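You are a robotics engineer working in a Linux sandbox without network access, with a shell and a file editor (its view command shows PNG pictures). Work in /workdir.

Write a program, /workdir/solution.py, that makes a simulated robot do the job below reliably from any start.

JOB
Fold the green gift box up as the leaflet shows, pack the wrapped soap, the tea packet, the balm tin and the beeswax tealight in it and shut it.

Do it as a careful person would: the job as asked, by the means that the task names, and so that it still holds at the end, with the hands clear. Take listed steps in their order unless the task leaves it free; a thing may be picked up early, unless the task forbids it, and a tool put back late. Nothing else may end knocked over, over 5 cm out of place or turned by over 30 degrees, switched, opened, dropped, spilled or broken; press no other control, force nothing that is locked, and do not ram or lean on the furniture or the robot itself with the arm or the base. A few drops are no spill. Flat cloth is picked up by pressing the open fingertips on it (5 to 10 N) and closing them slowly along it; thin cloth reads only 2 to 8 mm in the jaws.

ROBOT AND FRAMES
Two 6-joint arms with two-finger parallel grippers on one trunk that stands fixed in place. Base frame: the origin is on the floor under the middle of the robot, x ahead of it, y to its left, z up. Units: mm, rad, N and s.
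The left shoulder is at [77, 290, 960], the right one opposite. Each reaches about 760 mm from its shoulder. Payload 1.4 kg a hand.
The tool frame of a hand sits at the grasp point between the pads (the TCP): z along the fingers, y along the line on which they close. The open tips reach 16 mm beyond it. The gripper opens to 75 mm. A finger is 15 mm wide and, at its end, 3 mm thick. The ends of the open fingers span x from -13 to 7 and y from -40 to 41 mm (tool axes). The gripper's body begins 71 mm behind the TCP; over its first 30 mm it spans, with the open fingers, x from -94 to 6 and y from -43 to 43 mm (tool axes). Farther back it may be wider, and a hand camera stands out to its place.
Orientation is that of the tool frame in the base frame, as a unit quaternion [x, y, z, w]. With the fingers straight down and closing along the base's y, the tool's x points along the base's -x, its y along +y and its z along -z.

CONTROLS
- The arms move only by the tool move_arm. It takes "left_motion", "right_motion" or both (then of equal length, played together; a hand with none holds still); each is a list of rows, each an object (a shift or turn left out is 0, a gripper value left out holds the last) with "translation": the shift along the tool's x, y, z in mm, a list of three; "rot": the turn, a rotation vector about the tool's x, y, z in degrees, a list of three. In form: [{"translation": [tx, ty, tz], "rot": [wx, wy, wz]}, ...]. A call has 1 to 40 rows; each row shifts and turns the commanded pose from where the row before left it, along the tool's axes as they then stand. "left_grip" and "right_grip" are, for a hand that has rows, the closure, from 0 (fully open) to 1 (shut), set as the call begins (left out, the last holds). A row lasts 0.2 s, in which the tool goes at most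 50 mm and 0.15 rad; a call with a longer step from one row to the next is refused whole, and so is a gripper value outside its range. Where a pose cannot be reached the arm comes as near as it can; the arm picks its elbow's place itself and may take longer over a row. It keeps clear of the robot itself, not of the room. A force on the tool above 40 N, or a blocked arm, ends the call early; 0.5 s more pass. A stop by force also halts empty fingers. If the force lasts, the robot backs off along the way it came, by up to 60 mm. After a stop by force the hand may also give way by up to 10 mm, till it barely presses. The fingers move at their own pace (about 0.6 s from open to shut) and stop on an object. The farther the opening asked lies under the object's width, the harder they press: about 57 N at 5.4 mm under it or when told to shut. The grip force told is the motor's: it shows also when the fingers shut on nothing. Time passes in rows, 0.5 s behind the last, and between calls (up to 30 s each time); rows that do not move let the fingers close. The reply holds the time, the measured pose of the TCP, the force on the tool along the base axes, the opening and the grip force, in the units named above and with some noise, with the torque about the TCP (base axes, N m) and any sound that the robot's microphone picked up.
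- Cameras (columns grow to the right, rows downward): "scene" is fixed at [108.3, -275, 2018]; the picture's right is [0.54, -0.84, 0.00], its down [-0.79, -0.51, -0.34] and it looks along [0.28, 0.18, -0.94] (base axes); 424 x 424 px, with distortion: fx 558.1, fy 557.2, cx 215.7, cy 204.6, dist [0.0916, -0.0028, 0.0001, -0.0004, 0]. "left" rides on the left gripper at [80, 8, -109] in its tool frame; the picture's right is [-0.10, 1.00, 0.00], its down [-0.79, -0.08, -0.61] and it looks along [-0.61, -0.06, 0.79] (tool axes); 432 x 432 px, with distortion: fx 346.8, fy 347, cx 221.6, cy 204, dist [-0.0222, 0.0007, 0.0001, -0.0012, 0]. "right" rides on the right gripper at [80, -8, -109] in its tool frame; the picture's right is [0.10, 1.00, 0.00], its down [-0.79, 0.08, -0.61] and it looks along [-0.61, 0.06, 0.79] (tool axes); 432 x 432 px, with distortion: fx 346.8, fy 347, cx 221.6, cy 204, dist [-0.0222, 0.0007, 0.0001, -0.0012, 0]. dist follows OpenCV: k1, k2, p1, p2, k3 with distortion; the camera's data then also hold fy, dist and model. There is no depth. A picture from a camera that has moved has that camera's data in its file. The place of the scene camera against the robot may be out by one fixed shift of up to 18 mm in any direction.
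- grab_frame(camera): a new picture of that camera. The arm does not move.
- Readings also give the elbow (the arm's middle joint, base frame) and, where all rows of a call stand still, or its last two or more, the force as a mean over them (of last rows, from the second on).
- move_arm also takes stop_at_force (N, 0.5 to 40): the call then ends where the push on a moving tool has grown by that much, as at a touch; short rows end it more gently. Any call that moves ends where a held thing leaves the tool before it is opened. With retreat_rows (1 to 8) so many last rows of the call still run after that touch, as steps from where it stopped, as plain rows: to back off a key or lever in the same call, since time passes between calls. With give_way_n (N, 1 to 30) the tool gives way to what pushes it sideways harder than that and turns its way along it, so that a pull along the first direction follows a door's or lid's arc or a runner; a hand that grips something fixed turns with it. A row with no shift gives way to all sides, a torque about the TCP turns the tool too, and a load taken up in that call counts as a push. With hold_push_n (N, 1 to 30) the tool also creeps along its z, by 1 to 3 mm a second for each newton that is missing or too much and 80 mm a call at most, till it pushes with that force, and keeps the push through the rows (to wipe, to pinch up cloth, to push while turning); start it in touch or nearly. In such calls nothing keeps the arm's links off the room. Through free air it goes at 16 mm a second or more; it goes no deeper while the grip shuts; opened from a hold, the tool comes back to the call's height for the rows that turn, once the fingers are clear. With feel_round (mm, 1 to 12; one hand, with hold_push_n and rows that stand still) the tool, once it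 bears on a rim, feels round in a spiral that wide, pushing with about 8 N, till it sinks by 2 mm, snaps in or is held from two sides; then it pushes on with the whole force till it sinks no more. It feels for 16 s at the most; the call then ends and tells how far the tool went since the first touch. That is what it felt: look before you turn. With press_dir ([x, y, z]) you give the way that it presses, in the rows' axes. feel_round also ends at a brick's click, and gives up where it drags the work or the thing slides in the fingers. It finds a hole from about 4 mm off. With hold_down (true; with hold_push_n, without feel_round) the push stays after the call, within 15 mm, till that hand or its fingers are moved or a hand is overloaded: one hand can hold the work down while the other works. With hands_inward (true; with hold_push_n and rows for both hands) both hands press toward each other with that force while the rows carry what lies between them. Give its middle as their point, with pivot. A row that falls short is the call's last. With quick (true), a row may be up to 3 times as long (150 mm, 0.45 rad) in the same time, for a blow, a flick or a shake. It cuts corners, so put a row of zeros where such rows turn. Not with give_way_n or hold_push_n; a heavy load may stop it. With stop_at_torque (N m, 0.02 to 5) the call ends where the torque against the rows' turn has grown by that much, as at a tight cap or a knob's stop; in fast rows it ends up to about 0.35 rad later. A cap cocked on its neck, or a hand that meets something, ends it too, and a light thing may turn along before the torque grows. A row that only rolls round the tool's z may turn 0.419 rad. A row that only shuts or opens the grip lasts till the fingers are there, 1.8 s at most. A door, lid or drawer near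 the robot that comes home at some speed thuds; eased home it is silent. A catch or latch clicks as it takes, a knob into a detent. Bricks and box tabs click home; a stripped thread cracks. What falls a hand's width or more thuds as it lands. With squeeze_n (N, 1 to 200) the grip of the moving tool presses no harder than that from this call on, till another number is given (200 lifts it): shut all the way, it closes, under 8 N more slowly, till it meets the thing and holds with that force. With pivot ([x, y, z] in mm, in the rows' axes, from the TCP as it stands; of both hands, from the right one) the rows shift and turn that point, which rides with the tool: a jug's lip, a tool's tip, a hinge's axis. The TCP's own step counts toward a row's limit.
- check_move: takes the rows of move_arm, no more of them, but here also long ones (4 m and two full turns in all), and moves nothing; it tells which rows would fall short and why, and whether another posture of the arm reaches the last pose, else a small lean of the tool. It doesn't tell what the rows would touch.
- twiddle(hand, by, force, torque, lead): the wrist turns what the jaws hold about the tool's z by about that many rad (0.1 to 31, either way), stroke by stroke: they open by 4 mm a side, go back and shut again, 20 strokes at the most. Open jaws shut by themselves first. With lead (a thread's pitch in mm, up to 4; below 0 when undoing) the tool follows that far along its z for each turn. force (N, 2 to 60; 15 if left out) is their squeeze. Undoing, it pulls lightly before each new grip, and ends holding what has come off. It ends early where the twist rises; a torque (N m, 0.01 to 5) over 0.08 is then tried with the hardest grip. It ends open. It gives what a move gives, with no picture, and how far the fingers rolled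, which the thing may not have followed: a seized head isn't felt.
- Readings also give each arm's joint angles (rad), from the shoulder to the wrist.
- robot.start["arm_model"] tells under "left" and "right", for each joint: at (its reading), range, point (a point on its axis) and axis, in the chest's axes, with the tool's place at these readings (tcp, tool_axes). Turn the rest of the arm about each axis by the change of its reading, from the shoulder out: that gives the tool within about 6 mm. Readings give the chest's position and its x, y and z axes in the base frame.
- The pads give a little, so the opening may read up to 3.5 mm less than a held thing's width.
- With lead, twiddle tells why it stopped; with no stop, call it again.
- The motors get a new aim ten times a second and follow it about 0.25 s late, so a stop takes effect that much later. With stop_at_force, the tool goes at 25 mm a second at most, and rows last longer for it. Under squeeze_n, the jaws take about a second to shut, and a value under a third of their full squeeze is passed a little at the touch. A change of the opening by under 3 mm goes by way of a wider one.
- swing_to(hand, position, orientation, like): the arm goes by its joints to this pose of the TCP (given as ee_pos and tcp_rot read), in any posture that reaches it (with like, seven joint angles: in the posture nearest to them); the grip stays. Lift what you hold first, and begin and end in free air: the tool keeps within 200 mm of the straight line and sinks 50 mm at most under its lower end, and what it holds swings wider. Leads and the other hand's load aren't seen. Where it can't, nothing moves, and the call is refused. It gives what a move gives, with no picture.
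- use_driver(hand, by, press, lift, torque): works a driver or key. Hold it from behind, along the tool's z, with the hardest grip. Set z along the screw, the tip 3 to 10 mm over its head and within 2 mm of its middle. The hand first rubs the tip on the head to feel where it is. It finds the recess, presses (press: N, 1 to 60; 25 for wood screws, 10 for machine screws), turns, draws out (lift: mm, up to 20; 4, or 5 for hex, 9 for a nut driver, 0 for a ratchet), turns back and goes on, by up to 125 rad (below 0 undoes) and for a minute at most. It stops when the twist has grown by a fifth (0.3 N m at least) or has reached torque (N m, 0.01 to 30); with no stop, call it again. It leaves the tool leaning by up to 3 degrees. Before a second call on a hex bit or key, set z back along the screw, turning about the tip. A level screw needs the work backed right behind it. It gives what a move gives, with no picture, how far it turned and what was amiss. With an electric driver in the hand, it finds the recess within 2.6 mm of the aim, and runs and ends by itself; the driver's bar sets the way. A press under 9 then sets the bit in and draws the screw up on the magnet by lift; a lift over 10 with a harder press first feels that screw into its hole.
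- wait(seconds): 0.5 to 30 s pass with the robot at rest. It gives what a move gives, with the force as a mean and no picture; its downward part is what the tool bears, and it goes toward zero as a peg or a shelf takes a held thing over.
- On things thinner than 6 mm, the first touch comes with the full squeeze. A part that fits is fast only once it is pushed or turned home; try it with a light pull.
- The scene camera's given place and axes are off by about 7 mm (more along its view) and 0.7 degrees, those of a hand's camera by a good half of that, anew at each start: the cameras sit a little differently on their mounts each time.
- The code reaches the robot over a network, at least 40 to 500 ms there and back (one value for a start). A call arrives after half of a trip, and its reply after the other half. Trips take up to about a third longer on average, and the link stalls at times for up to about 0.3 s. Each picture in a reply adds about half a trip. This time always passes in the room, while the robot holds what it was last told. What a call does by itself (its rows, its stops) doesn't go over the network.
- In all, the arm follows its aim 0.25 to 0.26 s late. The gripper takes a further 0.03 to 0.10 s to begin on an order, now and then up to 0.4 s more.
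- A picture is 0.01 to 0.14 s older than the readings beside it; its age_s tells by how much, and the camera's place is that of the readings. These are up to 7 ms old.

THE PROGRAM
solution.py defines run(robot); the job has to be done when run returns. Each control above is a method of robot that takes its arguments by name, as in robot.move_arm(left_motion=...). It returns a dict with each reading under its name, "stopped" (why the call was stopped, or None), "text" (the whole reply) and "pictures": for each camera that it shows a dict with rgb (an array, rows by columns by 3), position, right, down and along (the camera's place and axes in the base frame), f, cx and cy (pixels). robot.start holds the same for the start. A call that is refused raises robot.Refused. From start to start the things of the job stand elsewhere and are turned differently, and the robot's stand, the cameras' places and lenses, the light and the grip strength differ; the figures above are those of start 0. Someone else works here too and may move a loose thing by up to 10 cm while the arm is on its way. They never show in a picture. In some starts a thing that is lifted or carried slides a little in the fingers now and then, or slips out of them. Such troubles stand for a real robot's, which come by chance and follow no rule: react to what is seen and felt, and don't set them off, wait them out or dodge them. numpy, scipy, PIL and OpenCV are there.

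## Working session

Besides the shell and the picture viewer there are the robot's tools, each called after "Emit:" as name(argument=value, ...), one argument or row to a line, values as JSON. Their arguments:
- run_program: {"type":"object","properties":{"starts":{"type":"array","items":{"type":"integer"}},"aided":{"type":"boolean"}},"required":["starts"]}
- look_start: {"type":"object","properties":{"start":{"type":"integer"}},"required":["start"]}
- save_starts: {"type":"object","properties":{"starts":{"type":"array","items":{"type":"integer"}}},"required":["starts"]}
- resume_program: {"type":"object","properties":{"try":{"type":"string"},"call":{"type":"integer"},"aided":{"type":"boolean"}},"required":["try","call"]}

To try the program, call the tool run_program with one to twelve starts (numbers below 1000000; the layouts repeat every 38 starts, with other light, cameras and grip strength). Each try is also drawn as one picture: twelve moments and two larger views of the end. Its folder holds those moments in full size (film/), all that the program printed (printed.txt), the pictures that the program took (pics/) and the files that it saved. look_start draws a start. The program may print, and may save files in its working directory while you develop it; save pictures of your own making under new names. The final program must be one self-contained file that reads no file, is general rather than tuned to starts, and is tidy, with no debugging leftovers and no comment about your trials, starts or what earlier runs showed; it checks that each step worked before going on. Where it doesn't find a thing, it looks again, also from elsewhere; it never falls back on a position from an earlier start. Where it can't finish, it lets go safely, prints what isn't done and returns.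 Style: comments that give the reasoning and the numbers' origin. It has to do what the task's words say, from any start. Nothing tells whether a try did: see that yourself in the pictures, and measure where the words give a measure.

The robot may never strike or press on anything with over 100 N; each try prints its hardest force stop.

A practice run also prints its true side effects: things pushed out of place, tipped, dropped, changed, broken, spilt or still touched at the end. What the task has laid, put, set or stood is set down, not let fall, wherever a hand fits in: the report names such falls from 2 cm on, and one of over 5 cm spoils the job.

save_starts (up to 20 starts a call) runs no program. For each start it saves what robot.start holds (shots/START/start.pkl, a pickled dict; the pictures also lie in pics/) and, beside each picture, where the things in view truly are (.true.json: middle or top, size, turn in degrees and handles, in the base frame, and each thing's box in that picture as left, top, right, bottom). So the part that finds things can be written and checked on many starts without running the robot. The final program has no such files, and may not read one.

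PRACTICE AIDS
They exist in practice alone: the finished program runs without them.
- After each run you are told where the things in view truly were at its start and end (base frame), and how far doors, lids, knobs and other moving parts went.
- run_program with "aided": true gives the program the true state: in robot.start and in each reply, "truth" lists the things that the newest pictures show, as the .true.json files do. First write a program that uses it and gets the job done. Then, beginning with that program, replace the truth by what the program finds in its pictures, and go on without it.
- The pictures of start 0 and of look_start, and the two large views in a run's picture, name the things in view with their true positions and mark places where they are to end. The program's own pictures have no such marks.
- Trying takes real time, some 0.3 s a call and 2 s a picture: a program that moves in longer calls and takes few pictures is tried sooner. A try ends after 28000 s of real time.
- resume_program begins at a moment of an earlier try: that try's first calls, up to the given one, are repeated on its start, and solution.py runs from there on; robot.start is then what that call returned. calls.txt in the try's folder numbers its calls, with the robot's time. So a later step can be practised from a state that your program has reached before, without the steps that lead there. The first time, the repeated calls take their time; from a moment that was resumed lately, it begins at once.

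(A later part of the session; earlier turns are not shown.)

```bash
cd /workdir; cat dev/model.py dev/rig.py
```

```text
EZ=np.array([0,0,1.]);TABLE=730.
def _mirror(poly): return [(-x,y) for x,y in poly[::-1]]
def _sym(half): return half+_mirror(half)
# name: parent, a point of the crease, way out from it, outline (flat blank)
PANELS={'base':(None,None,None,_sym([(86.4,-69),(86.4,69)])),
 'front':('base',(0,-69),(0,-1),_sym([(88,-118),(88,-69)])),
 'top':('front',(0,-118),(0,-1),_sym([(84.7,-124.8),(84.7,-118)])),
 'inner':('top',(0,-124.8),(0,-1),_sym([(82.5,-173.3),(84.7,-124.8)])),
 'back':('base',(0,69),(0,1),_sym([(87,69),(87,118)])),
 'lid':('back',(0,118),(0,1),_sym([(84,118),(84,246)])),
 'flap':('lid',(0,246),(0,1),_sym([(77.5,246),(67,287.5)]))}
for _s,_n in((1,'+'),(-1,'-')):
    _f=(lambda p:p) if _s>0 else _mirror
    PANELS['side'+_n]=('base',(86.4*_s,0),(_s,0),_f([(86.4,-65.7),(136,-65.7),(136,65.7),(86.4,65.7)]))
    PANELS['fear'+_n]=('side'+_n,(86.4*_s,-65.7),(0,-1),_f([(91,-125.2),(124.5,-125.2),(134.5,-104.5),(134.5,-65.7),(91,-65.7)]))
    PANELS['bear'+_n]=('side'+_n,(86.4*_s,65.7),(0,1),_f([(91,65.7),(134.5,65.7),(134.5,102.5),(125,122),(91,122)]))
    PANELS['wing'+_n]=('lid',(82*_s,195),(_s,0),_f([(82,125),(92,128),(107,140),(118,157),(124,169.5),(124,224),(82,238.5)]))
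def _cloud(poly,step=14):
    poly=np.array(poly,np.float32);P=[]
    for a,b in zip(poly,np.roll(poly,-1,0)):
        n=int(np.ceil(np.linalg.norm(b-a)/step));P+=[a+(b-a)*k/n for k in range(n)]
    lo,hi=poly.min(0),poly.max(0)
    P+=[(x,y) for x in np.arange(lo[0]+step,hi[0],step*1.3) for y in np.arange(lo[1]+step,hi[1],step*1.3) if cv2.pointPolygonTest(poly,(float(x),float(y)),False)>0]
    return np.c_[np.array(P),np.full(len(P),1.5)]
CLOUD={n:_cloud(v[3]) for n,v in PANELS.items()}
TRUE={'left side':'side-','right side':'side+','left front ear':'fear-','right front ear':'fear+','left back ear':'bear-','right back ear':'bear+','front wall':'front','wall top':'top','inner wall':'inner','back wall':'back','lid':'lid','lid flap':'flap','left lid wing':'wing-','right lid wing':'wing+'}
class Box:
    def __init__(s,xy,yaw,ang=None):
        s.place(xy,yaw);s.ang={n:0. for n in PANELS};s.ang.update(ang or {})
    def place(s,xy,yaw): s.p=np.array([xy[0],xy[1],TABLE]);s.yaw=yaw;s.R=Rz(yaw*D)
    def bent(s,ang): return Box(s.p,s.yaw,{**s.ang,**ang})
    def at(s,*v): return s.p+s.R@np.array(v,float)
    def frame(s,n):
        par,c,u,_=PANELS[n]
        if par is None: return s.R,s.p
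        R,t=s.frame(par);c=np.array([*c,1.5]);Q=rotv(np.cross([*u,0],EZ)*s.ang[n]*D)
        return R@Q,t+R@(c-Q@c)
    def crease(s,n):
        """point on the crease, way out and way up of the panel lying unfolded"""
        par,c,u,_=PANELS[n];R,t=s.frame(par)
        return t+R@[*c,1.5],R@[*u,0],R[:,2]
    def cloud(s,skip=()):
        out=[]
        for n in PANELS:
            if n not in skip: R,t=s.frame(n);out.append(CLOUD[n]@R.T+t)
        return np.vstack(out)
import pickle
from scipy.spatial.distance import cdist
np.set_printoptions(precision=1,suppress=True,linewidth=200)
HANDS=('left','right');OTHER={'left':'right','right':'left'}
SAG=np.array([0,.04,0,.3,.2,0])*D;BL=np.array([.24,.08,.05,.05,.08,.09])*D;FR=np.array([8,22,18,15,16,16])*1e-3
KP=np.array([80,80,80,10,10,10.]);TIP=np.array([0,0,16.])
CAMP={'right':np.array([80,-8,-109.]),'left':np.array([80,8,-109.])}
class Trouble(Exception): pass
def grav(h,q):
    p,R,P,A=fk(h,q,True)
    ms=[(1.47,(P[1]+P[2])/2,1),(0.98,(P[2]+P[3])/2,2),(0.47,(P[3]+P[4])/2,3),(0.4,P[4]+R[:,2]*20,4),(0.75,P[4]+R@[5,0,80],5)]
    return np.array([sum(m*9.81e-3*((c[0]-P[j][0])*A[j][1]-(c[1]-P[j][1])*A[j][0]) for m,c,k in ms if k>=j) for j in range(6)])
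def _hand_balls(op,s):
    L=[]
    def seg(a,b,n,r0,r1=None):
        for t in np.linspace(0,1,n): L.append(np.r_[np.array(a)*(1-t)+np.array(b)*t,r0+((r1 or r0)-r0)*t])
    for k in(1,-1):
        seg((0,k*(op/2+2),11),(-3,k*(op/2+5),-45),6,5,11)
        seg((-12,k*(op/2+3),2),(-80,k*(op/2+10),-58),7,5,14)
        seg((-12,k*44,-72),(-76,k*44,-72),4,18)
    seg((-12,0,-72),(-76,0,-72),4,20)
    seg((-44,0,-100),(-44,0,-166),4,32)
    seg((80,8*s,-109),(80,8*s,-109),1,20)
    seg((60,6*s,-107),(0,0,-105),4,10)
    return np.array(L)
_HB={}
def balls(h,q,op=0):
    key=(h,int(op/5+.5)*5)
    if key not in _HB: _HB[key]=_hand_balls(key[1],SIDE[h])
    p,R,P,A=fk(h,q[:6],True);H=_HB[key].copy();H[:,:3]=H[:,:3]@R.T+p
    t=np.linspace(0,1,7)[:,None]
    return np.vstack([H,np.c_[P[4]+(P[3]-P[4])*t[::3],[34]*3],np.c_[P[3]+(P[2]-P[3])*t,[36]*7]])
FAR=np.r_[_hand_balls(0,1)[:,2]<-15,[True]*10]
def gap(a,b): return (cdist(a[:,:3],b[:,:3])-a[:,3:]-b[:,3]).min()
def cloud_gap(a,c): return (cdist(a[:,:3],c).min(1)-a[:,3]).min()
def body_gap(a):
    e=np.maximum(np.c_[a[:,0]-160,np.abs(a[:,1])-420,a[:,2]-860],0)
    return (np.linalg.norm(e,axis=1)-a[:,3]).min()
def down(pitch=0,yaw=0,roll=0): return Rz(yaw*D)@Ry(np.pi-pitch*D)@Rz(roll*D)
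def tipat(t,R,off=TIP,F=None):
    off=np.asarray(off,float)
    return (np.asarray(t,float)-R@off,R)+(() if F is None else (np.asarray(F,float),off))
def strain(J,push): return max(np.abs(push[3])/0.108,np.abs(push).max()/0.15,np.linalg.norm(J[:3]@push)/102,np.linalg.norm(J[3:]@push)/0.29)
class Arm:
    def __init__(s,h,r,cal=None):
        s.h=h;s.held=None;s.off=np.zeros(6);s.base=np.zeros(6);s.cam=np.zeros(6)
        if cal: s.off,s.base,s.cam=[np.array(cal[k]) for k in('off','base','cam')]
        s.o=np.array([60,300*SIDE[h],960.]);s.read(r);s.qc=s.q.copy();s.qd=s.q.copy();s.dir=np.zeros(6);s.bias=np.zeros(6)
    def read(s,r):
        s.pr=np.array(r[s.h+'_ee_pos']);s.Rr=Rot.from_quat(r[s.h+'_tcp_rot']).as_matrix()
        s.q=np.array(r[s.h+'_joint angles'])[JI];s.op=r[s.h+'_opening'];s.F=np.array(r[s.h+'_force']);s.M=np.array(r[s.h+'_torque'])
    def true(s,q,lag=0):
        p,R=fk(s.h,q+s.off+SAG*grav(s.h,q)+BL*lag);B=rotv(s.base[3:])
        return s.o+B@(p-s.o)+s.base[:3],B@R
    def rough(s,p,R,*_):
        B=rotv(s.base[3:]);q,m=ik(s.h,s.o+(np.asarray(p,float)-s.o-s.base[:3])@B,B.T@R)
        return q,min(m,(q-s.off-QMIN).min(),(QMAX-q+s.off).min())
    def motor(s,p,R):
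        q,m=s.rough(p,R);q=q-s.off
        return q-SAG*grav(s.h,q),m
    def world(s,q,op=None):
        a=balls(s.h,q,s.op if op is None else op);a[:,:3]=s.o+(a[:,:3]-s.o)@rotv(s.base[3:]).T+s.base[:3];return a
    def now(s): return s.world(s.q+s.off)
    def pose(s): return s.true(s.q,np.clip((s.q-s.qc)/(0.6*FR),-1,1))
    def aim(s): return s.true(s.qd)
    def target(s,p,R,F=None,off=TIP):
        q,m=s.motor(p,R)
        for k in range(20):
            if m>=0.04: break
            t=p+R@off;R=rotv(unit(np.cross(t-s.o,EZ))*D)@R;p=t-R@off;q,m=s.motor(p,R)
        else: raise Trouble('%s arm cannot reach %s (%.2f)'%(s.h,p,m))
        push=np.zeros(6)
        if F is not None:
            J=jac(s.h,q);push=(J[:3].T@F+J[3:].T@np.cross(R@off,F))/1000/KP
            push/=max(1,strain(J,push))
        return np.r_[q,push]
    def most(s,p,R,F,off=TIP):
        J=jac(s.h,s.rough(p,R)[0]);return 1/strain(J,(J[:3].T@F+J[3:].T@np.cross(R@off,F))/1000/KP)
    def rows(s,qs):
        out=[]
        for qd in qs:
            push=qd[6:] if len(qd)>6 else np.zeros(6);qd=qd[:6]
            s.dir=np.clip(s.dir+(qd-s.qd)/0.002,-1,1);s.qd=qd
            qc=np.clip(qd+(FR+BL)*s.dir+s.bias+push,QMIN+0.03,QMAX-0.03)
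            p0,R0=fk(s.h,s.qc);p,R=fk(s.h,qc);w=logR(R0.T@R)
            f=max(1,np.linalg.norm(p-p0)/49,np.linalg.norm(w)/0.147)
            if f>1: qc=s.qc+(qc-s.qc)/f*0.98;p,R=fk(s.h,qc);w=logR(R0.T@R)
            out.append({'translation':(R0.T@(p-p0)).tolist(),'rot':(w/D).tolist()});s.qc=qc
        return out
class Rig:
    def __init__(s,robot,start=None):
        s.robot=robot;s.r=s.last=robot.start;s.log=[];s.n=0;s.box=None
        s.arm={h:Arm(h,s.r,CAL.get((start,h))) for h in HANDS}
        s.home={h:s.arm[h].rough([290,330*SIDE[h],960],down(5,0))[0] for h in HANDS}
        if RESUME:
            for h,v in RESUME['arms'].items(): s.arm[h].qc,s.arm[h].qd,s.arm[h].dir,s.arm[h].bias=map(np.array,v)
            s.box=Box(*RESUME['box']);s.n=RESUME['n']
    def take(s,r,tag=''):
        s.n+=1;s.last=r
        if 'left_ee_pos' in r:
            s.r=r
            for a in s.arm.values(): a.read(r)
        s.log.append(dict(n=s.n,tag=tag,r={k:v for k,v in r.items() if k!='pictures'},pics=r.get('pictures'),qc={h:a.qc for h,a in s.arm.items()},pose={h:a.pose() for h,a in s.arm.items()},
            arms={h:[v.tolist() for v in(a.qc,a.qd,a.dir,a.bias)] for h,a in s.arm.items()},box=s.box and (s.box.p.tolist(),s.box.yaw,dict(s.box.ang))))
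        return r
    def playq(s,paths,grip=None,**kw):
        n=max(len(v) for v in paths.values());paths={h:v+[v[-1]]*(n-len(v)) for h,v in paths.items()}
        for i in range(0,n,40):
            a={h+'_motion':s.arm[h].rows(v[i:i+40]) for h,v in paths.items()}
            if i==0: a.update({h+'_grip':g for h,g in(grip or {}).items()})
            r=s.take(s.robot.move_arm(**a,**kw),'move')
            if 'out of reach' in r['text']: raise Trouble([x for x in r['text'].split('\n') if 'out of reach' in x][0])
            if r['stopped']:
                print(s.n,'STOPPED',r['stopped'])
                for h in HANDS:
                    a=s.arm[h];a.qc=ik(h,a.pr,a.Rr)[0];a.qd=a.qc.copy();a.dir[:]=0;a.bias[:]=0
                return False
        return True
    def play(s,h,poses,g=None,**kw): return s.playq({h:[s.arm[h].target(*w) for w in poses]},None if g is None else {h:g},**kw)
    def line(s,h,p,R=None,step=25,start=None):
        p0,R0=start or s.arm[h].aim();R=R0 if R is None else R;p=np.array(p,float);w=logR(R0.T@R)
        n=int(max(1,np.ceil(np.linalg.norm(p-p0)/step),np.ceil(np.linalg.norm(w)/0.1)))
        return [(p0+(p-p0)*k/n,R0@rotv(w*k/n)) for k in range(1,n+1)]
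    def go(s,h,p,R=None,step=25,g=None,**kw): return s.play(h,s.line(h,p,R,step),g,**kw)
    def jrows(s,h,q0,q1):
        F=[fk(h,q0+(q1-q0)*k) for k in np.linspace(0,1,9)]
        n=int(np.ceil(max(max(np.linalg.norm(a[0]-b[0])/40,np.linalg.norm(logR(a[1].T@b[1]))/0.125) for a,b in zip(F,F[1:]))*8+1e-6))
        return [q0+(q1-q0)*k/(n+.4) for k in range(1,n+1)]+[q0+(q1-q0)*(n+.3)/(n+.4),q1]
    def room(s,h,qs,op,cloud=None,other=None,tips=False):
        """least clearance (mm, beyond what is needed) along joint readings qs"""
        m=99
        for q,cloud in zip(qs,cloud if isinstance(cloud,list) else [cloud]*len(qs)):
            a=s.arm[h].world(q,op);m=min(m,body_gap(a)-12)
            if other is not None: m=min(m,gap(a,other)-30)
            if not tips: a=a[FAR]
            m=min(m,(a[:,2]-a[:,3]).min()-TABLE-3)
            if cloud is not None: m=min(m,cloud_gap(a,cloud)-2)
        return m
    def rate(s,h,poses,op,cloud=None,other=None,floor=-99):
        qs=[];m=99
        for w in poses:
            q,x=s.arm[h].rough(*w);qs.append(q);m=min(m,(x-0.08)*120)
            if m<min(0,floor) or m<-5: return m-50
        return min(m,s.room(h,qs,op,cloud,other))
    def travel(s,h,p=None,R=None,g=None):
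        A=s.arm[h];q0=A.qd+A.off;q1=s.home[h] if p is None else A.target(p,R)[:6]+A.off
        cloud=s.box and s.box.cloud();other=s.arm[OTHER[h]].now();op=max(A.op,0 if g is None else 75*(1-g))
        def up(q,dz):
            p,R=fk(h,q);v=A.o-p;v[2]=0
            for back in(0,30,60,100):
                u,m=ik(h,p+EZ*dz+unit(v)*back,R)
                if m>0.08: return u
            return q
        best=None
        for via in([],[up(q0,70),up(q1,70)],[up(q0,140),up(q1,140)],[up(q0,90),s.home[h],up(q1,90)],[s.home[h]]):
            Q=[q0]+via+[q1];qs=[a+(b-a)*k for a,b in zip(Q,Q[1:]) for k in np.linspace(0,1,2+int(np.abs(b-a).max()/0.1))]
            ends=min(s.room(h,[q0,q1],op,cloud,other,True),15);m=s.room(h,qs,op,cloud,other,True)
            if best is None or m>best[0]+2: best=(m,Q)
            if m>=ends-2: break
        m,Q=best;A.bias[:]=0
        O=s.arm[OTHER[h]]
        if m<0 and p is not None and not O.held and np.abs(O.qd+O.off-s.home[O.h]).max()>0.05:
            s.travel(O.h);return s.travel(h,p,R,g)
        if m<0: print('travel',h,'tight %.0f'%m)
        Q=[A.qd]+[q-A.off for q in Q[1:]]
        return s.playq({h:[q for a,b in zip(Q,Q[1:]) for q in s.jrows(h,a,b)]},None if g is None else {h:g})
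    def settle(s,h,w,tol=1.5,its=3,gain=0.8): s.settle_all({h:w},tol,its,gain)
    def settle_all(s,goals,tol=1.5,its=3,gain=0.8):
        for it in range(its):
            rows={}
            for h,w in goals.items():
                a=s.arm[h];t=a.target(*w);q=t[:6];pp,RR=a.pose();e=q-a.motor(pp,RR)[0]
                if np.linalg.norm(pp+RR@TIP-w[0]-w[1]@TIP)<tol and np.linalg.norm(logR(RR.T@w[1]))<0.015: continue
                big=np.abs(e)>0.003;new=np.where(big,np.sign(e),a.dir)
                lead=a.qc-a.q-t[6:];load=np.where(np.abs(lead)>FR,lead-FR*np.sign(lead),0)
                qc=np.where(big,a.q+t[6:]+load+e*gain+FR*new,a.qc)
                a.dir=new;a.qd=q;a.bias=qc-q-t[6:]-(FR+BL)*new;rows[h]=[t]*2
            if not rows or not s.playq(rows): break
    def sync(s,h):
        A=s.arm[h];s.take(s.robot.swing_to(hand=h,position=s.r[h+'_ee_pos'],orientation=s.r[h+'_tcp_rot'],like=s.r[h+'_joint angles']),'sync') if (q:=ik(h,A.pr,A.Rr)[0]) is not None else 0
        A.qc=q;A.qd=q.copy();A.dir[:]=0;A.bias[:]=0;print('sync',h,(A.q-q)*1000)
    def grab(s,c): return s.take(s.robot.grab_frame(camera=c),'grab '+c)
    def save(s): pickle.dump(s.log,open('log.pkl','wb'))
    def T(s): return {TRUE.get(n,n):t for t in s.last['truth'] for n in[t['name'].replace('green gift box ','')]}
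    def angs(s,*names):
        T=s.T();return ' '.join('%s %s'%(n,T[n]['now']) for n in (names or PANELS) if n in T and (names or abs(T[n]['now'])>1.5))
    def know(s,*cams):
        for c in cams or ('scene',):
            s.grab(c);T=s.T();b=T.get('green gift box')
            if b: s.box.place(b['centre'],b['yaw'])
            s.box.ang.update({TRUE[n]:t['now'] for l in s.log[-3:] for t in l['r'].get('truth',[]) for n in[t['name'].replace('green gift box ','')] if n in TRUE})
        print(s.n,'box',s.box.p[:2],s.box.yaw,b and b['tilt'],' '.join('%s %.0f'%(n,a) for n,a in s.box.ang.items() if abs(a)>1.5))
```

```bash
cd /workdir; cat dev/plan.py dev/f1.py
```

```text
from scipy.spatial import cKDTree
WRIST=np.array([44,0,166.3])
def solve(h,p,R):
    """ik for arrays of poses: joint angles, margin, joint points, joint axes"""
    s=SIDE[h];o=np.array([60,300*s,960.]);w=p-R@WRIST-o;yaw=np.arctan2(w[...,1],w[...,0])
    er=np.stack([np.cos(yaw),np.sin(yaw),0*yaw],-1);ey=np.cross(EZ,er)
    M0,M1,M2=(er[...,None]*R).sum(-2),(ey[...,None]*R).sum(-2),R[...,2,:]
    e=np.arcsin(np.clip(-M1[...,2],-1,1));a=np.arctan2(M0[...,2],M2[...,2])%(2*np.pi);ca,sa=np.cos(a),np.sin(a)
    roll=np.arctan2(np.cos(e)*M1[...,0]+np.sin(e)*(sa*M0[...,0]+ca*M2[...,0]),ca*M0[...,0]-sa*M2[...,0])
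    r=np.hypot(w[...,0],w[...,1])-20-74*sa;z=w[...,2]-74*ca;L=np.hypot(r,z)
    el=np.arccos(np.clip((L*L-L1*L1-L2*L2)/(2*L1*L2),-1,1));q1=np.arctan2(r,z)-np.arctan2(L2*np.sin(el),L1+L2*np.cos(el))
    q=np.stack([-s*yaw,q1,el-A2,a-q1-el+A2,np.pi/2-s*e,-s*roll],-1)
    d=lambda t:er*np.sin(t)[...,None]+EZ*np.cos(t)[...,None]
    P=np.stack([o+0*er,o+20*er,o+20*er+L1*d(q1),o+w-74*d(a),o+w,o+w],-2)
    return q,(512-L)/100,P,np.stack([-s*EZ+0*er,ey,ey,ey,-s*d(a+np.pi/2),-s*R[...,2]],-2)
class Poses:
    """a table of poses of one arm, options by steps"""
    def __init__(s,A,table,op):
        s.p,s.R=[np.array([[w[i] for w in row] for row in table]) for i in(0,1)];B=rotv(A.base[3:])
        q,far,P,s.axes=solve(A.h,A.o+(s.p-A.o-A.base[:3])@B,B.T@s.R);s.P=A.o+(P-A.o)@B.T+A.base[:3]
        s.free=np.minimum(np.minimum(np.minimum(q,q-A.off)-QMIN,QMAX-np.maximum(q,q-A.off)).min(-1),far)
        H=_hand_balls(op,SIDE[A.h]);t=np.linspace(0,1,7)[:,None];P=s.P[...,None,:]
        s.c=np.concatenate([H[:,:3]@np.swapaxes(s.R,-1,-2)+s.p[...,None,:],P[...,4,:,:]+(P[...,3,:,:]-P[...,4,:,:])*t[::3],P[...,3,:,:]+(P[...,2,:,:]-P[...,3,:,:])*t],-2)
        s.r=np.r_[H[:,3],[34]*3,[36]*7]
    def margin(s,cloud):
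        c=s.c;e=np.maximum(np.stack([c[...,0]-160,np.abs(c[...,1])-420,c[...,2]-860],-1),0)
        m=np.minimum((s.free-0.08)*120,(np.linalg.norm(e,axis=-1)-s.r).min(-1)-12)
        m=np.minimum(m,(c[...,2]-s.r)[...,FAR].min(-1)-TABLE-3).min(-1);ok=m>-5
        if cloud is not None and ok.any():
            d=cKDTree(cloud).query(c[ok][...,FAR,:],distance_upper_bound=65)[0]-s.r[FAR]-2;m[ok]=np.minimum(m[ok],d.min((-1,-2)))
        return m
    def near(s,cloud):
        """least room of the fingers' ends"""
        return (cKDTree(cloud).query(s.c[...,~FAR,:],distance_upper_bound=65)[0]-s.r[~FAR]).min((-1,-2))
    def most(s,F):
        arm=np.cross(s.axes,(s.p+s.R@TIP)[...,None,:]-s.P);push=arm@F/1000/KP
        return 1/np.max([np.abs(push[...,3])/0.108,np.abs(push).max(-1)/0.15,np.linalg.norm((arm*push[...,None]).sum(-2),axis=-1)/102,np.linalg.norm((s.axes*push[...,None]).sum(-2),axis=-1)/0.29],0)
def holds_of(b,h,points,cloud):
    A=b.arm[h];opts=[(need,t,down(pit,np.arctan2(*(t-A.o)[1::-1])/D+da,roll),pit*.05+abs(da)*.02) for need,t in points for pit in(10,18,25,32,40,48) for da in(0,-30,30,-60,60) for roll in(0,45,-45,90,-90)]
    T=Poses(A,[[tipat(t,R),tipat(t+EZ*50,R)] for _,t,R,_ in opts],0);m=T.margin(cloud);N=np.minimum(T.most(-EZ)[:,0],20)
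    cost=np.array([o[3] for o in opts])+40*np.maximum(0,1-N/[o[0] for o in opts]);keep=np.argsort(cost-np.minimum(m,15))[:200]
    return [opts[i][1:3] for i in keep],m[keep],cost[keep],T.c[keep,0],T.r
def plan_pair(b,options,op,points,cloud,swept,extra=None,hands=HANDS):
    """options: (cost, poses, what)"""
    best=(-99,);cost=np.array([o[0] for o in options])
    for h in hands:
        T=Poses(b.arm[h],[o[1] for o in options],op);m=T.margin(cloud);order=[i for i in np.argsort(cost-np.minimum(m,15))[:40] if m[i]>-5]
        if not order: continue
        holds,mh,ch,C,r=holds_of(b,OTHER[h],points,swept);ts=np.array([t for t,_ in holds])
        for i in order:
            if min(m[i],15)-cost[i]<best[0]: break
            v=np.minimum(mh,min(m[i],15))-cost[i]-ch-(extra(options[i][2],ts) if extra else 0);j=np.nonzero(v>best[0])[0]
            if not len(j): continue
            g=((cdist(C[j].reshape(-1,3),T.c[i].reshape(-1,3))-np.tile(T.r,T.c.shape[1])).min(1).reshape(len(j),-1)-r).min(1)-30
            v=v[j]-np.maximum(0,np.minimum(mh[j],min(m[i],15))-g);k=v.argmax()
            if v[k]>best[0]: best=(v[k],np.array([m[i],mh[j[k]],g[k]]),h,options[i][2],*holds[j[k]])
    return best
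def pair(b,*a,**k):
    best=plan_pair(b,*a,**k)
    if DRY: raise Trouble(best)
    if best[0]<-25 or best[1].min()<-8: raise Trouble('no way to reach %s'%(best[:2],))
    print('pair %.0f'%best[0],best[2],best[1],best[3],(best[4]-b.box.p)@b.box.R,'pitch %.0f'%(np.arccos(-best[5][2,2])/D))
    return best[2:]
DRY=False
def job(b):
    if not RESUME:
        b.box=Box([396,-121],9.1);b.travel("left");b.travel("right");drag(b,[400,-175],10)
    else:
        for h in HANDS: b.sync(h)
    b.know();G=b.box.ang
    def must(test,act):
        for k in range(2):
            if test(): return
            act();b.know()
        if not test(): raise Trouble('failed')
    if G['inner']<60:
        for n in('side+','side-'): must(lambda:G[n]>68,lambda:overfold(b,n))
        for n in('fear+','fear-','bear+','bear-'): must(lambda:G[n]>68,lambda:ear(b,n))
        must(lambda:bend(b.box,'top')>70,lambda:overfold(b,'top',155))
        must(lambda:G['front']>35,lambda:overfold(b,'front',90))
        roll_in(b);b.know()
    must(lambda:G['wing+']>9,lambda:Bridge(b,'wing+').run())
    must(lambda:G['wing+']>80,lambda:overfold(b,'wing+',158))
    must(lambda:G['wing-']>9,lambda:Bridge(b,'wing-').run())
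    must(lambda:G['wing-']>80,lambda:overfold(b,'wing-',158))
    must(lambda:G['flap']>25,lambda:Bridge(b,'flap').run())
    must(lambda:G['lid']+G['back']>22,lambda:raise_lid(b))
    must(lambda:G['back']>42,lambda:stand_back(b))
    shut(b);b.know()
def run(robot):
    b=Rig(robot,19)
    try: job(b)
    except Trouble as e: print('TROUBLE',e)
    finally: b.save()
```

```bash
cd /workdir; cat dev/skills.py
```

```text
LEN={'side':49.6,'wing':42,'flap':41.5,'top':55.3,'fron':50.5}
def bend(B,name): return B.ang[name]+(B.ang['inner'] if name=='top' else 0)
def straddle(u,sg,lean,tilt):
    """tool pointing down and closing along u; lean turns it about u, tilt lifts the finger on the +u side"""
    return rotv(np.cross(u,EZ)*tilt*D)@rotv(u*lean*D)@np.column_stack([np.cross(sg*u,-EZ),sg*u,-EZ])
def corner(R): return -5*np.clip(R[2,0]/0.1,-1,1)
def spots(name): return {'side':(0,-35,35),'wing':(0,-15,15),'flap':(0,-35,35),'top':(0,),'fron':(0,)}[name[:4]]
class Bridge:
    def __init__(s,b,name,hands=HANDS,top=28):
        s.b,s.name,s.top=b,name,top;s.L=LEN[name[:4]];c,s.u,_=b.box.crease(name);s.k=np.cross(s.u,EZ)
        s.op=75 if s.L>45 else 70;s.d=s.op+1.5-s.L*np.cos(bend(b.box,name)*D)-(4.5 if s.L>45 else 6.5);best=[];cloud=b.box.cloud([name])
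        opts=[(e,sg,lean) for e in spots(name) for sg in(1,-1) for lean in(0,15,-15,25,-25,35,-35)];table=[]
        for e,s.sg,s.lean in opts: s.H=c+s.k*e;s.H[2]=TABLE;table.append([s.W(0),s.W(top,o=62),s.W(0,50)])
        for h in hands:
            T=Poses(b.arm[h],table,70);m=T.margin(cloud);N=T.most(-EZ)[:,:2].min(1)
            best+=[(min(x,15)-abs(o[2])*.1-abs(o[0])*.05+min(n,24)*1.5,x,n,h,o) for x,n,o in zip(m,N,opts)]
        _,m,n,s.h,(e,s.sg,s.lean)=max(best);s.H=c+s.k*e;s.H[2]=TABLE;s.A=b.arm[s.h];print('bridge',name,s.h,'margin %.0f N %.0f'%(m,n),e,s.sg,s.lean)
    def W(s,tilt,z=0,F=None,o=None):
        R=straddle(s.u,s.sg,s.lean,tilt)
        return tipat(s.H-s.u*s.d+EZ*(3+z),R,[corner(straddle(s.u,s.sg,s.lean,0)),-s.sg*((o or s.op)/2+1.5),16],None if F is None else -EZ*F)
    def r(s,tag):
        b,A=s.b,s.A;p,R=A.pose();f=[p+R@[s.W(0,0,1)[3][0],k*s.sg*A.op/2,16]-s.H for k in(-1,1)]
        s.M=(A.M+np.cross(p-s.H-f[0],A.F)/1000)@s.k
        print('  %d %s in %.0f/%.0f out %.0f/%.0f tilt %.1f op %.1f M %.2f'%(b.n,tag,f[0]@s.u,f[0][2],f[1]@s.u,f[1][2],np.arcsin(s.sg*R[2,1])/D,A.op,s.M),b.angs(*(('front','top','inner') if s.name in('top','front') else (s.name,))))
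    def tilt(s,t,sq=None,g=None,o=None,N=None,rate=3):
        o0,N0=s.o,s.N;s.o=o or s.A.op;s.N=N or N0;n=int(max(3,abs(t-s.t)/rate))
        s.b.play(s.h,[s.W(s.t+(t-s.t)*k,0,N0+(s.N-N0)*k,o0+(s.o-o0)*k) for k in np.arange(1,n+1)/n],g,**({'squeeze_n':sq} if sq else {}));s.t=t
    def run(s,N=24):
        b,h,W,A=s.b,s.h,s.W,s.A;s.N=N;s.t=t0=-np.arcsin(3/s.op)/D-0.3;s.o=s.op;g=1-s.op/75
        if b.room(h,[A.rough(*W(t,z))[0] for t,z in((0,0),(35,0),(0,60))],s.op,None,b.arm[OTHER[h]].now())<15: b.travel(OTHER[h])
        b.travel(h,*W(t0,50),g=g);b.grab(h);b.go(h,*W(t0,8),step=12);b.settle(h,W(t0,6))
        b.play(h,[W(t0,z) for z in(4,2,0,-2,-3)]+[W(t0,0,N*f) for f in(.25,.5,.75,1,1)]);s.r('down')
        for k in range(4):
            if s.M<0.6: break
            s.tilt(s.t+0.5);s.r('rock')
        t0=s.t;ok=False
        for i,top in enumerate((s.top-6,s.top,s.top,s.top)):
            s.tilt(t0,13,1,o=A.op-6,N=24);s.tilt(t0);s.r('squeezed');s.tilt(top);s.r('tilted');ok=A.op>s.L-6
            s.o=A.op;s.tilt(top,200,g,o=s.op)
            if not ok or i==3: break
            s.tilt(t0,rate=4,N=20);p,R=A.pose();e=p+R@W(t0,0,1)[3]-(s.H-s.u*s.d);e[2]=0;s.H=s.H+e*.7
        b.play(h,[W(s.t,0,s.N*f) for f in(.6,.3,0)]+[W(s.t,z) for z in(10,30,50,70)]);A.bias[:]=0
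        return ok
def press(b,h,t,R,N=20):
    A=b.arm[h];off=[corner(R),0,16];W=lambda z,F=None:tipat(t+EZ*z,R,off,F)
    if b.room(h,[A.rough(*W(z))[0] for z in(0,50)],0,None,b.arm[OTHER[h]].now())<10: b.travel(OTHER[h])
    b.travel(h,*W(50),g=1);N=min(N,A.most(*W(0),-EZ));b.play(h,[W(z) for z in(38,26,16,10,6,3,0,-2)])
    while not b.play(h,[W(0,-EZ*N*f) for f in(.2,.4,.6,.8,1)]): N*=.8
    A.held=W,N;print('  hold %.0f'%N,A.F)
def unpress(b,h):
    W,N=b.arm[h].held;b.arm[h].held=None;b.play(h,[W(0,-EZ*N*f) for f in(.6,.3,0)]+[W(z) for z in(10,30,50,70)])
def hold_points(B,name):
    if name[:4]=='wing': P=[(18,x*(1 if name[4]=='+' else -1),y) for x in(-32,) for y in(140,165,195,225)]
    elif name=='flap': P=[(18,x,y) for x in(-25,0,25) for y in(148,160)]
    elif name[:4]=='side': P=[(18,x,y) for x in(-45,0,45) for y in(-50,0,50)]+[(23,0,95),(23,0,-95)]
    elif name=='top': P=[(15,0,0),(15,0,25),(18,0,95),(20,0,140)]
    elif name=='front': P=[(max(15,750/(69-y)),x,y) for x in(-35,0,35) for y in(-10,5,20)]
    elif name=='roll': P=[(14,0,30),(18,0,95),(19,0,110)]
    else: P=[(10,0,y) for y in(10,95,-95,170,220)]
    return [(n,B.at(x,y,3)) for n,x,y in P]
YIELD={'side':170,'wing':150,'flap':200,'top':220,'fron':230}
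def overfold(b,name,end=146):
    B=b.box;L=LEN[name[:4]];c,u,_=B.crease(name);k=np.cross(u,EZ);t0=bend(B,name);r=L-11;V=YIELD[name[:4]]/L;H=max(6.5,V/.7+1)
    kin=('front','top','inner') if name in('top','front') else (name,)
    def tip(th,dep):
        if th<=90: return np.array([L*np.cos(th*D)+1,L*np.sin(th*D)-dep])
        return r*np.array([np.cos((th-2.5)*D),np.sin((th-2.5)*D)])
    def W(v,o,F=None):
        e,sg,lean,tilt=o;R=straddle(u,sg,lean,tilt)
        return tipat(c+k*e+u*v[0]+EZ*v[1],R,[corner(straddle(u,sg,lean,0)),-sg*2,16],F)
    dep=min(11,L*np.sin(t0*D)-1);pre=tip(t0,dep)+[14,1];ths=[t0,max(t0,60),min(100,end),end]
    work=[(abs(lean)*.1+abs(e)*.04+abs(tilt+5)*.2,[W(pre+[0,50],o),W(pre,o)]+[W(tip(t,dep),o) for t in ths[1:]],o) for e in spots(name) for sg in(1,-1) for lean in(0,15,-15,30,-30) for tilt in((-20,-10,-3,6) if t0>7 else (-10,-3,4,10)) for o in[(e,sg,lean,tilt)]]
    def aside(o,ts):
        w=c+k*o[0]+u*L-ts;return 60*np.maximum(0,np.abs(w@k)/(w@u)-.12)
    h,o,t,R=pair(b,work,0,hold_points(B,name),B.cloud(kin),np.vstack([B.bent({name:t}).cloud() for t in ths]),aside);A=b.arm[h]
    def where():
        p,R=A.pose();v=p+R@W(pre,o,EZ)[3]-c;return np.array([v@u,v[2]])
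    def say(tag): print('  %d'%b.n,tag,'tip',where(),b.angs(*kin),b.T().get('green gift box',{}).get('centre'))
    w=c+k*o[0]+u*L-t;u2=u+k*(w@k)/(w@u)
    rad=lambda th:u2*np.cos(th*D)+EZ*np.sin(th*D);tan=lambda th:rad(th+90)
    press(b,OTHER[h],t,R);b.travel(h,*W(pre+[0,50],o),g=1);b.grab(h);b.go(h,*W(pre+[0,4],o),step=12);b.settle(h,W(pre+[0,3],o),2.5)
    if t0<7:
        top=55 if name=='top' else 40
        for attempt in range(3):
            b.play(h,[W([L+10,z],o) for z in(1,-1,-3)]+[W([L+x,-1.5],o,-EZ*4-u2*f) for x,f in((10,0),(7,1),(4,2),(1,2),(1,4),(1,H),(1,H))]);x=where()[0];say('edge')
            up=lambda th:W(tip(th,1.5)+[x-L-1,0],o,-rad(th)*H+tan(th)*V*min(1,th/12))
            b.play(h,[up(th) for th in np.arange(0,top+1,4.)]+[up(top)]);v=where()-[x-L-1,0];say('lift');ok=abs(np.linalg.norm(v)-L)<6
            b.play(h,[W(tip(top,1.5)+[x-L-1,0],o,tan(top)*V*f-rad(top)*H*f*f) for f in(.6,.3,0)]+[W(tip(top,1.5)+[dx,0],o) for dx in(10,22)]+b.line(h,*W([L+12,3],o),10,W(tip(top,1.5)+[22,0],o)))
            b.settle(h,W([L+12,2],o),2);say('back')
            if ok: break
        t0=13;dep=L*np.sin(t0*D)-1
    push=lambda th:W(tip(th,dep),o,tan(th)*V*min(1,(th-t0)/20)-rad(th)*4.5*np.clip((85-th)/45,0,1))
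    th=t0;b.play(h,b.line(h,*W(tip(t0,dep),o),step=5)+[W(tip(t0,dep),o,-u*f) for f in(1.5,3,4.5,4.5)]);say('touch')
    for goal in(40,65,100,130,end):
        if goal<=th or goal>end: continue
        b.play(h,[push(x) for x in np.linspace(th,goal,2+int((goal-th)/7))[1:]]);th=goal
        if th>70: b.settle(h,push(th),1.5 if th==end else 4,5 if th==end else 1)
        say('aim %s'%tip(th,dep))
    A.bias[:]=0;b.play(h,[W(tip(x,dep),o,tan(x)*V*max(0,1-(end-x)/50)) for x in np.arange(end-5,end-70,-10)]+[W(tip(end-70,dep)+[8,z],o) for z in(20,45)]);unpress(b,OTHER[h])
def ear_pose(B,name,al,o,z=0):
    """pinch on an ear that stands at al; o: camera side, lean in the ear's plane, lean of the side wall"""
    sg,lean,inw,first=o;side='side'+name[-1];sx=1 if name[-1]=='+' else -1;sy=-1 if name[0]=='f' else 1
    lim=np.degrees(np.arcsin(min(1,2.5/max(59*np.sin(max(al,0)*D),1))))
    R,t=B.bent({side:90+min(inw,lim),name:al}).frame(name)
    up=np.array([sx,0,0.]);out=np.array([0,sy,0.]);zt=-(up*np.cos(lean*D)+out*np.sin(lean*D))
    T=Rz(sx*sy*max(first-al,0)*D)@R@tool_R(zt,out*sg);p=t+R@(np.array([sx*116,sy*(65.7+(45 if sg>0 else 36)),1.5]))
    return tipat(p-T[:,2]*z,T)
def ear(b,name,end=150):
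    B=b.box;side='side'+name[-1];a0=B.ang[name];als=[a0,20,50,90,120,end]
    work=[(abs(ln)*.1+abs(inw+2)*.2+max(first-a0,0)*.1,[ear_pose(B,name,a0,o,50)]+[ear_pose(B,name,a,o) for a in als]+[ear_pose(B,name,85,o,50)],o) for sg in(1,-1) for ln in(0,12,24,36,-12,-24) for inw in(-2,) for first in(-30,10,25) for o in[(sg,ln,inw,first)]]
    h,o,t,R=pair(b,work,20,hold_points(B,name),B.cloud([name]),np.vstack([B.bent({name:a}).cloud() for a in als]));A=b.arm[h];W=lambda a,z=0:ear_pose(B,name,a,o,z)
    press(b,OTHER[h],t,R);b.travel(h,*W(a0,50),g=.4);b.grab(h);b.settle(h,W(a0,35),3);b.go(h,*W(a0),step=10);b.settle(h,W(a0),2)
    b.play(h,[W(a0)]*4,1,squeeze_n=40);print('  %d pinched'%b.n,A.op,b.angs(name,side));al=a0
    for goal in(45,90,end):
        b.play(h,[W(a) for a in np.linspace(al,goal,2+int((goal-al)/6))[1:]]);al=goal;b.settle(h,W(al),3,2 if al==end else 1)
        print('  %d'%b.n,goal,(A.pose()[0]-W(al)[0])@B.R,'op',A.op,'M',A.M[2],b.angs(name,side))
    b.grab(h);A.bias[:]=0;b.play(h,[W(a) for a in np.arange(end-6,87,-6)]);b.play(h,[W(88)]*3+[W(88,z) for z in(10,25,45,60)],.7,squeeze_n=200);unpress(b,OTHER[h])
def drag(b,xy,yaw,N=8):
    B=b.box;dy=(yaw-B.yaw+180)%360-180;d=np.r_[xy,TABLE]-B.p;at=lambda k:Box(B.p+d*k,B.yaw+dy*k,B.ang)
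    spot=lambda k,y:at(k).at(0,y,3)
    def W(h,k,o,z=0,F=None,lead=0):
        y,pit,roll=o;t=spot(k,y);w=t-b.arm[h].o;R=down(pit,np.arctan2(w[1],w[0])/D,roll);return tipat(t+EZ*z+lead,R,[corner(R),0,16],F)
    ys={1:(150,190,225),-1:(-95,-30,20) if B.ang['front']<5 else (-15,15)};best=(-99,)
    for end in(1,-1):
        S=[]
        for h,e in zip(HANDS,(end,-end)):
            opts=[(y,pit,roll) for y in ys[e] for pit in(5,20,35,45) for roll in(0,45,-45,90,-90)]
            T=[Poses(b.arm[h],[[W(h,k,o),W(h,k,o,50)] for o in opts],0) for k in(0,.5,1)]
            m=np.min([t.margin(at(k).cloud()) for t,k in zip(T,(0,.5,1))],0);v=np.minimum(m,15)-[o[1]*.2+abs(o[2])*.01 for o in opts]
            S.append([(v[i],opts[i],[np.c_[t.c[i,0],t.r] for t in T]) for i in np.argsort(-v)[:20]])
        for v0,o0,c0 in S[0]:
            for v1,o1,c1 in S[1]:
                if min(v0,v1)>best[0]: best=max(best,(min(v0,v1,min(map(gap,c0,c1))-45),o0,o1))
    print('drag',best)
    if best[0]<-15: raise Trouble('no way to drag')
    O=dict(zip(HANDS,best[1:]));lead={h:np.zeros(3) for h in HANDS}
    for h in HANDS:
        if b.room(h,[b.arm[h].rough(*W(h,0,O[h],60))[0]],0,None,b.arm[OTHER[h]].now())<10: b.travel(OTHER[h])
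        b.travel(h,*W(h,0,O[h],60),g=1)
    def both(steps):
        F=lambda h,k:unit(spot(k+.01,O[h][0])-spot(k,O[h][0])+1e-6)*N*.5
        b.playq({h:[b.arm[h].target(*W(h,k,O[h],z,F(h,k)*pull-EZ*N*f,lead[h]*pull)) for k,z,f,pull in steps] for h in HANDS})
    def miss(h,k):
        p,R=b.arm[h].pose();return (spot(k,O[h][0])-p-R@W(h,k,O[h],0,EZ)[3])*[1,1,0]
    both([(0,z,0,0) for z in(46,34,22,14,8,4,1,-2)]+[(0,0,f,0) for f in(.4,.8,1)]);e0={h:miss(h,0) for h in HANDS}
    n=int(max(np.linalg.norm(spot(1,o[0])-spot(0,o[0])) for o in O.values())/6)+2;ks=np.arange(n+1)/n
    for part in [ks[i:i+10] for i in range(0,n+1,10)]+[[1,1,1]]*3:
        both([(k,0,1,1) for k in part]);err={h:miss(h,part[-1])-e0[h] for h in HANDS};print('  drag',err)
        if part[-1]==1 and max(np.linalg.norm(e) for e in err.values())<6: break
        for h in HANDS: lead[h]=np.clip(lead[h]+err[h]*.7,-30,30)
    both([(1,0,f,f*f) for f in(.7,.4,.1)]+[(1,z,0,0) for z in(10,30,50,70)]);B.place(xy,yaw)
def roll_in(b):
    B=b.box;c,u,_=B.crease('front');t0=B.ang['front'];L=50.5
    def W(v,o,lean=33,op=75,F=None):
        sg,ln=o;R=straddle(u,sg,ln,-lean)
        return tipat(c+u*v[0]+EZ*v[1],R,[corner(straddle(u,sg,ln,0)),sg*op/2,16],F)
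    z0=L*np.sin(t0*D)-8
    def tip(th):
        z=z0+(38-z0)*(th-t0)/(90-t0);return np.array([z/np.tan(th*D)+1.5/np.sin(th*D),z])
    pre=tip(t0)+[24,0]
    work=[(abs(ln)*.1,[W(pre+[0,70],o),W(pre,o),W(tip(t0),o),W(tip(60),o),W(tip(90),o),W([2,12],o,0)],o) for sg in(1,-1) for ln in(0,15,-15,25,-25) for o in[(sg,ln)]]
    h,o,t,R=pair(b,work,50,hold_points(B,'roll'),B.cloud(['front','top','inner']),B.cloud());A=b.arm[h]
    def say(tag):
        p,R=A.pose();f=[p+R@[0,k*o[0]*A.op/2,16]-c for k in(1,-1)];print('  %d %s O %.0f/%.0f I %.0f/%.0f op %.1f'%(b.n,tag,f[0]@u,f[0][2],f[1]@u,f[1][2],A.op),b.angs('front','top','inner','fear+','fear-','back'),[x for x in b.last['text'].split('\n') if 'sound' in x or 'hear' in x or 'click' in x])
    press(b,OTHER[h],t,R);b.travel(h,*W(pre+[0,70],o),g=0);b.grab(h);b.go(h,*W(pre,o),step=12);b.settle(h,W(pre,o),2.5);say('pre')
    push=lambda th:W(tip(th),o,F=(-u-EZ*(th-t0)/100)*6.5*(th-t0)/(90-t0))
    b.play(h,b.line(h,*W(tip(t0),o),step=5));th=t0;say('touch')
    for goal in(65,90):
        b.play(h,[push(x) for x in np.linspace(th,goal,2+int((goal-th)/7))[1:]]);th=goal
        if th>70: b.settle(h,push(th),2,3)
        say('up %d'%th)
    b.grab('scene');z0=tip(90)[1];op=36
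    b.play(h,[W([1,z0],o,33,75+(op-75)*f,-u*6.5-EZ*2) for f in(.2,.55,.9,1,1)],1-op/75);say('narrowed')
    if A.op>op+4: raise Trouble('caught')
    def low():
        p,R=A.pose();return (p+R@[0,-o[0]*A.op/2,16]-c)[2]
    A.bias[:]=0;N=3;ln=33;z=low()
    for k in range(14):
        N=min(N+2.5,22);ln=max(0,ln-8);za=max(12,min(z0,z-12-op*np.sin(ln*D)))
        b.play(h,[W([1,za],o,ln,op,-u*3-EZ*N)]*3);zn=low();say('down N %.0f'%N)
        if zn<z-4: N-=2.5
        z=zn
        if z<17: break
    else: raise Trouble('stuck')
    b.grab(h)
    A.bias[:]=0;b.play(h,[W([1.5,12],o,0,op+(9-op)*f) for f in(.15,.4,.65,.9,1,1,1)],1,squeeze_n=25);say('squeezed');b.grab(h)
    b.play(h,[W([1.5,12],o,0,9)]*4,1,squeeze_n=200);say('hard')
    b.play(h,[W([1.5+8*f,12],o,0,9+16*f) for f in(.5,1,1)],1-25/75);say('opened');b.play(h,[W([9.5,z],o,0,25) for z in(25,45,70,90)]);unpress(b,OTHER[h])

def plane(B,name):
    c,u,_=B.crease(name);return c,u,np.cross(u,EZ)
def raise_lid(b):
    """the flap, pinched, takes the lid up and round the back crease"""
    B=b.box;G=dict(B.ang);kin=('back','lid','flap','wing+','wing-');c,u,k=plane(B,'back')
    def bent(f,top=128):
        rise=(min(90,top-G['flap']+20)-G['back']-G['lid'])*f;return {'back':G['back']+rise*.75,'lid':G['lid']+rise*.25,'flap':min(G['flap'],top-G['back']-G['lid']-rise)}
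    def W(f,o,z=0,F=None):
        sg,lean,top=o;R,t=B.bent(bent(f,top)).frame('flap');T=R@tool_R([np.sin(lean*D),-np.cos(lean*D),0],[sg,0,0])
        return tipat(t+R@[0,276,1.5]-T[:,2]*z,T,[0,0,0],F)
    fs=[0,.3,.65,1];work=[(abs(lean)*.05-(top-128)*.6,[W(0,o,50)]+[W(f,o) for f in fs]+[W(.45,o,50)],o) for sg in(1,-1) for lean in(0,15,-15,30,-30,45,-45) for top in(128,120,112,104) for o in[(sg,lean,top)]]
    h,o,t,R=pair(b,work,25,[(16,B.at(x,y,3)) for x in(-30,0,30) for y in(-10,10)],B.cloud(kin),np.vstack([B.bent(bent(f)).cloud() for f in fs]));A=b.arm[h]
    def say(tag,f): print('  %d'%b.n,tag,'miss',(A.pose()[0]-W(f,o)[0])@B.R,'op',A.op,b.angs('back','lid','flap'),b.T().get('green gift box',{}).get('centre'))
    press(b,OTHER[h],t,R);b.travel(h,*W(0,o,50),g=.65);b.settle(h,W(0,o,35),3);b.go(h,*W(0,o),step=10);b.settle(h,W(0,o),3)
    b.play(h,[W(0,o)]*4,1,squeeze_n=200);say('pinched',0);f0=0
    def pull(f):
        out=unit(W(f,o)[0]-c);return W(f,o,0,out*5*min(1,4*f)+np.cross(k,out)*1.5*f)
    for f in(.5,1):
        b.play(h,[pull(x) for x in np.linspace(f0,f,11)[1:]]);f0=f;say('f',f)
    b.play(h,[W(f,o) for f in np.arange(.95,.44,-.05)]);b.play(h,[W(.45,o)]*3+[W(.45,o,z) for z in(12,28,45,65)],.65);unpress(b,OTHER[h])
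def behind(B,o,v,lam,op=0,F=None):
    """hand leaning back by lam, the tip of its lower finger at v = (y, z) of the box"""
    sg,lean=o;u=B.R[:,1];return tipat(B.at(0,*v),straddle(u,sg,lean,-lam),[0,sg*op/2,16],F)
def side_view(B,name,y,**ang):
    R,t=B.bent(ang).frame(name);return ((t+R@[0,y,-1]-B.p)@B.R)[1:]
LEANS=[(sg,lean) for sg in(1,-1) for lean in(0,15,-15,30,-30)]
def stand_back(b):
    """closed fingers under the lid push the back wall upright"""
    B=b.box;G=dict(B.ang);kin=('back','lid','flap','wing+','wing-');u=B.R[:,1]
    bent=lambda f:{'back':G['back']+(92-G['back'])*f,'lid':G['lid']+(25-G['lid'])*min(1,2*f)}
    W=lambda f,o,out=0,F=None:behind(B,o,side_view(B,'lid',160,**bent(f))+[out,out*.25],62-12*f,0,F)
    work=[(abs(o[1])*.1,[W(0,o,90),W(0,o),W(.5,o),W(1,o)],o) for o in LEANS]
    h,o,t,R=pair(b,work,0,[(14,B.at(x,y,3)) for x in(-30,0,30) for y in(-25,-10)],B.cloud(kin),np.vstack([B.bent(bent(f)).cloud() for f in(0,.5,1)]));A=b.arm[h]
    def say(tag): print('  %d'%b.n,tag,'tip',(lambda p,R:((p+R@TIP-B.p)@B.R)[1:])(*A.pose()),b.angs('back','lid','flap'),b.T().get('green gift box',{}).get('centre'))
    press(b,OTHER[h],t,R);w=W(0,o,100);b.travel(h,w[0]+EZ*40,w[1],g=1);b.go(h,*w);b.go(h,*W(0,o),step=12);say('under');f0=0
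    push=lambda f:W(f,o,0,(EZ*(1-f)-u*(.5+f))*3)
    for f in(.5,1):
        b.play(h,[push(x) for x in np.linspace(f0,f,8)[1:]]);f0=f;say('f')
    b.settle(h,push(1),3,2);say('up');A.bias[:]=0;b.play(h,[W(f,o) for f in(.85,.7,.55,.4)]+[W(.4,o,x) for x in(20,45,70,100)]);unpress(b,OTHER[h])
def shut(b):
    B=b.box;G=dict(B.ang);u=B.R[:,1];lid=('back','lid','flap','wing+','wing-')
    def L(o,back=90,lam=55,op=75,F=None,out=0): return behind(B,o,side_view(B,'back',109,back=back)+[out,out*.4],lam,op,F)
    def Rh(o,y,z,tilt,F=None): return tipat(B.at(0,y,z),straddle(u,*o,tilt),[0,o[0]*3,16],F)
    best=(-99,)
    for h in HANDS:
        T=Poses(b.arm[h],[[L(o,G['back'],58,0,None,60),L(o,G['back'],58,0),L(o),L(o,lam=28),L(o,lam=15),L(o,lam=7)] for o in LEANS],40);m=T.margin(None)
        U=Poses(b.arm[OTHER[h]],[[Rh(o,-52,45,15),Rh(o,-70,70,15),Rh(o,-71,40,35),Rh(o,-100,66,15)] for o in LEANS],0);n=U.margin(None);ball=lambda T,i,k:np.c_[T.c[i,k],T.r]
        best=max([best]+[(min(m[i],n[j],gap(ball(T,i,3),ball(U,j,0))-30,gap(ball(T,i,4),ball(U,j,1))-30,15)-abs(o[1])*.1-abs(p[1])*.2,h,o,p,m[i],n[j]) for i,o in enumerate(LEANS) for j,p in enumerate(LEANS)])
    print('shut',best);_,h,o,p=best[:4];r=OTHER[h];A,C=b.arm[h],b.arm[r]
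    if DRY: raise Trouble(best)
    def say(tag):
        f=lambda X,off:(lambda p,R:((p+R@off-B.p)@B.R)[1:])(*X.pose());x=b.T().get('green gift box',{}).get('centre')
        print('  %d'%b.n,tag,'upper',f(A,[0,-o[0]*(A.op/2+2),16]),'lower',f(A,[0,o[0]*A.op/2,16]),'tuck',f(C,[0,p[0]*3,16]),b.angs('back','lid','flap'),x and (x-B.p)@B.R,*[x for x in b.last['text'].split('\n') if 'heard' in x])
    def both(steps,**k): return b.playq({h:[A.target(*x) for x,_ in steps],r:[C.target(*y) for _,y in steps]},**k)
    b.travel(r,*Rh(p,-100,80,35),g=1);b.go(r,*Rh(p,-76,40,35),step=12);b.settle(r,Rh(p,-73,40,35),2);C.held=True
    w=L(o,G['back'],58,0,None,90);b.travel(h,w[0]+EZ*40,w[1],g=1);b.go(h,*w);b.go(h,*L(o,G['back'],58,0),step=12);say('touch')
    step=lambda f:(L(o,G['back']+(90-G['back'])*f,58-3*f,0,-u*6*f),Rh(p,-71,40,35,u*5*f))
    both([step(f) for f in np.linspace(0,1,9)[1:]]);say('wall');b.settle_all(dict(zip((h,r),step(1))),2.5,2);say('wall')
    for op in(25,50,75):
        both([(L(o,op=op,F=-u*6),step(1)[1])]*2,grip={h:1-op/75});say('open')
    both([(L(o,lam=x,F=-u*f-EZ*3),Rh(p,-71,40,35,u*f*.7)) for x,f in((51,5),(47,4),(43,3),(39,2))]);say('39');C.bias[:]=0
    both([(L(o,lam=x,F=-EZ*3),Rh(p,y,z,t)) for x,y,z,t in((39,-85,45,31),(38,-100,55,27),(35,-110,62,23),(32,-110,64,19),(29,-110,64,15),(27,-108,64,15))])
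    b.settle_all({h:L(o,lam=27,F=-EZ*3),r:Rh(p,-100,64,15)},2);say('before');b.grab(r);b.grab('scene')
    tuck=lambda lam,N,F,y,z:(L(o,lam=lam,F=-EZ*N-u*F),Rh(p,y,z,15,u*F))
    both([tuck(27,3,0,y,64) for y in(-95,-90)]+[tuck(27,3,F,-87,64) for F in(2,4)]);say('touch')
    both([tuck(27,3,7,y,z) for y,z in((-83,62),(-79,60),(-75,58),(-70,56))]);say('half')
    both([tuck(27,3,6,y,55) for y in(-65,-60,-55,-51,-51)]);say('in')
    b.settle_all(dict(zip((h,r),tuck(27,3,6,-51,55))),2,3);say('settled');b.grab(r)
    both([tuck(lam,N,6,-52,z) for lam,N,z in((25,5,50),(23,7,46),(21,8,44),(20,10,44),(20,10,44))]);say('down')
    both([tuck(*x) for x in((18,12,4,-55,48),(16,12,3,-58,54),(14,12,1,-64,62),(12,12,0,-80,72),(10,12,0,-100,85))]);say('out')
    A.bias[:]=0;C.held=None;b.play(h,[L(o,lam=7,F=-EZ*N) for N in(12,14,16,16,16)]);say('shut');b.grab('scene');w=L(o,lam=7)
    b.play(h,[L(o,lam=7,F=-EZ*N) for N in(10,5,0)]+[(w[0]+EZ*z+u*z/3,w[1]) for z in(5,12,25)]);say('lifted');b.play(h,[(w[0]+EZ*z+u*z/3,w[1]) for z in(45,70,100)]);say('clear')
    b.take(b.robot.wait(seconds=10));b.grab('scene');say('later')
```

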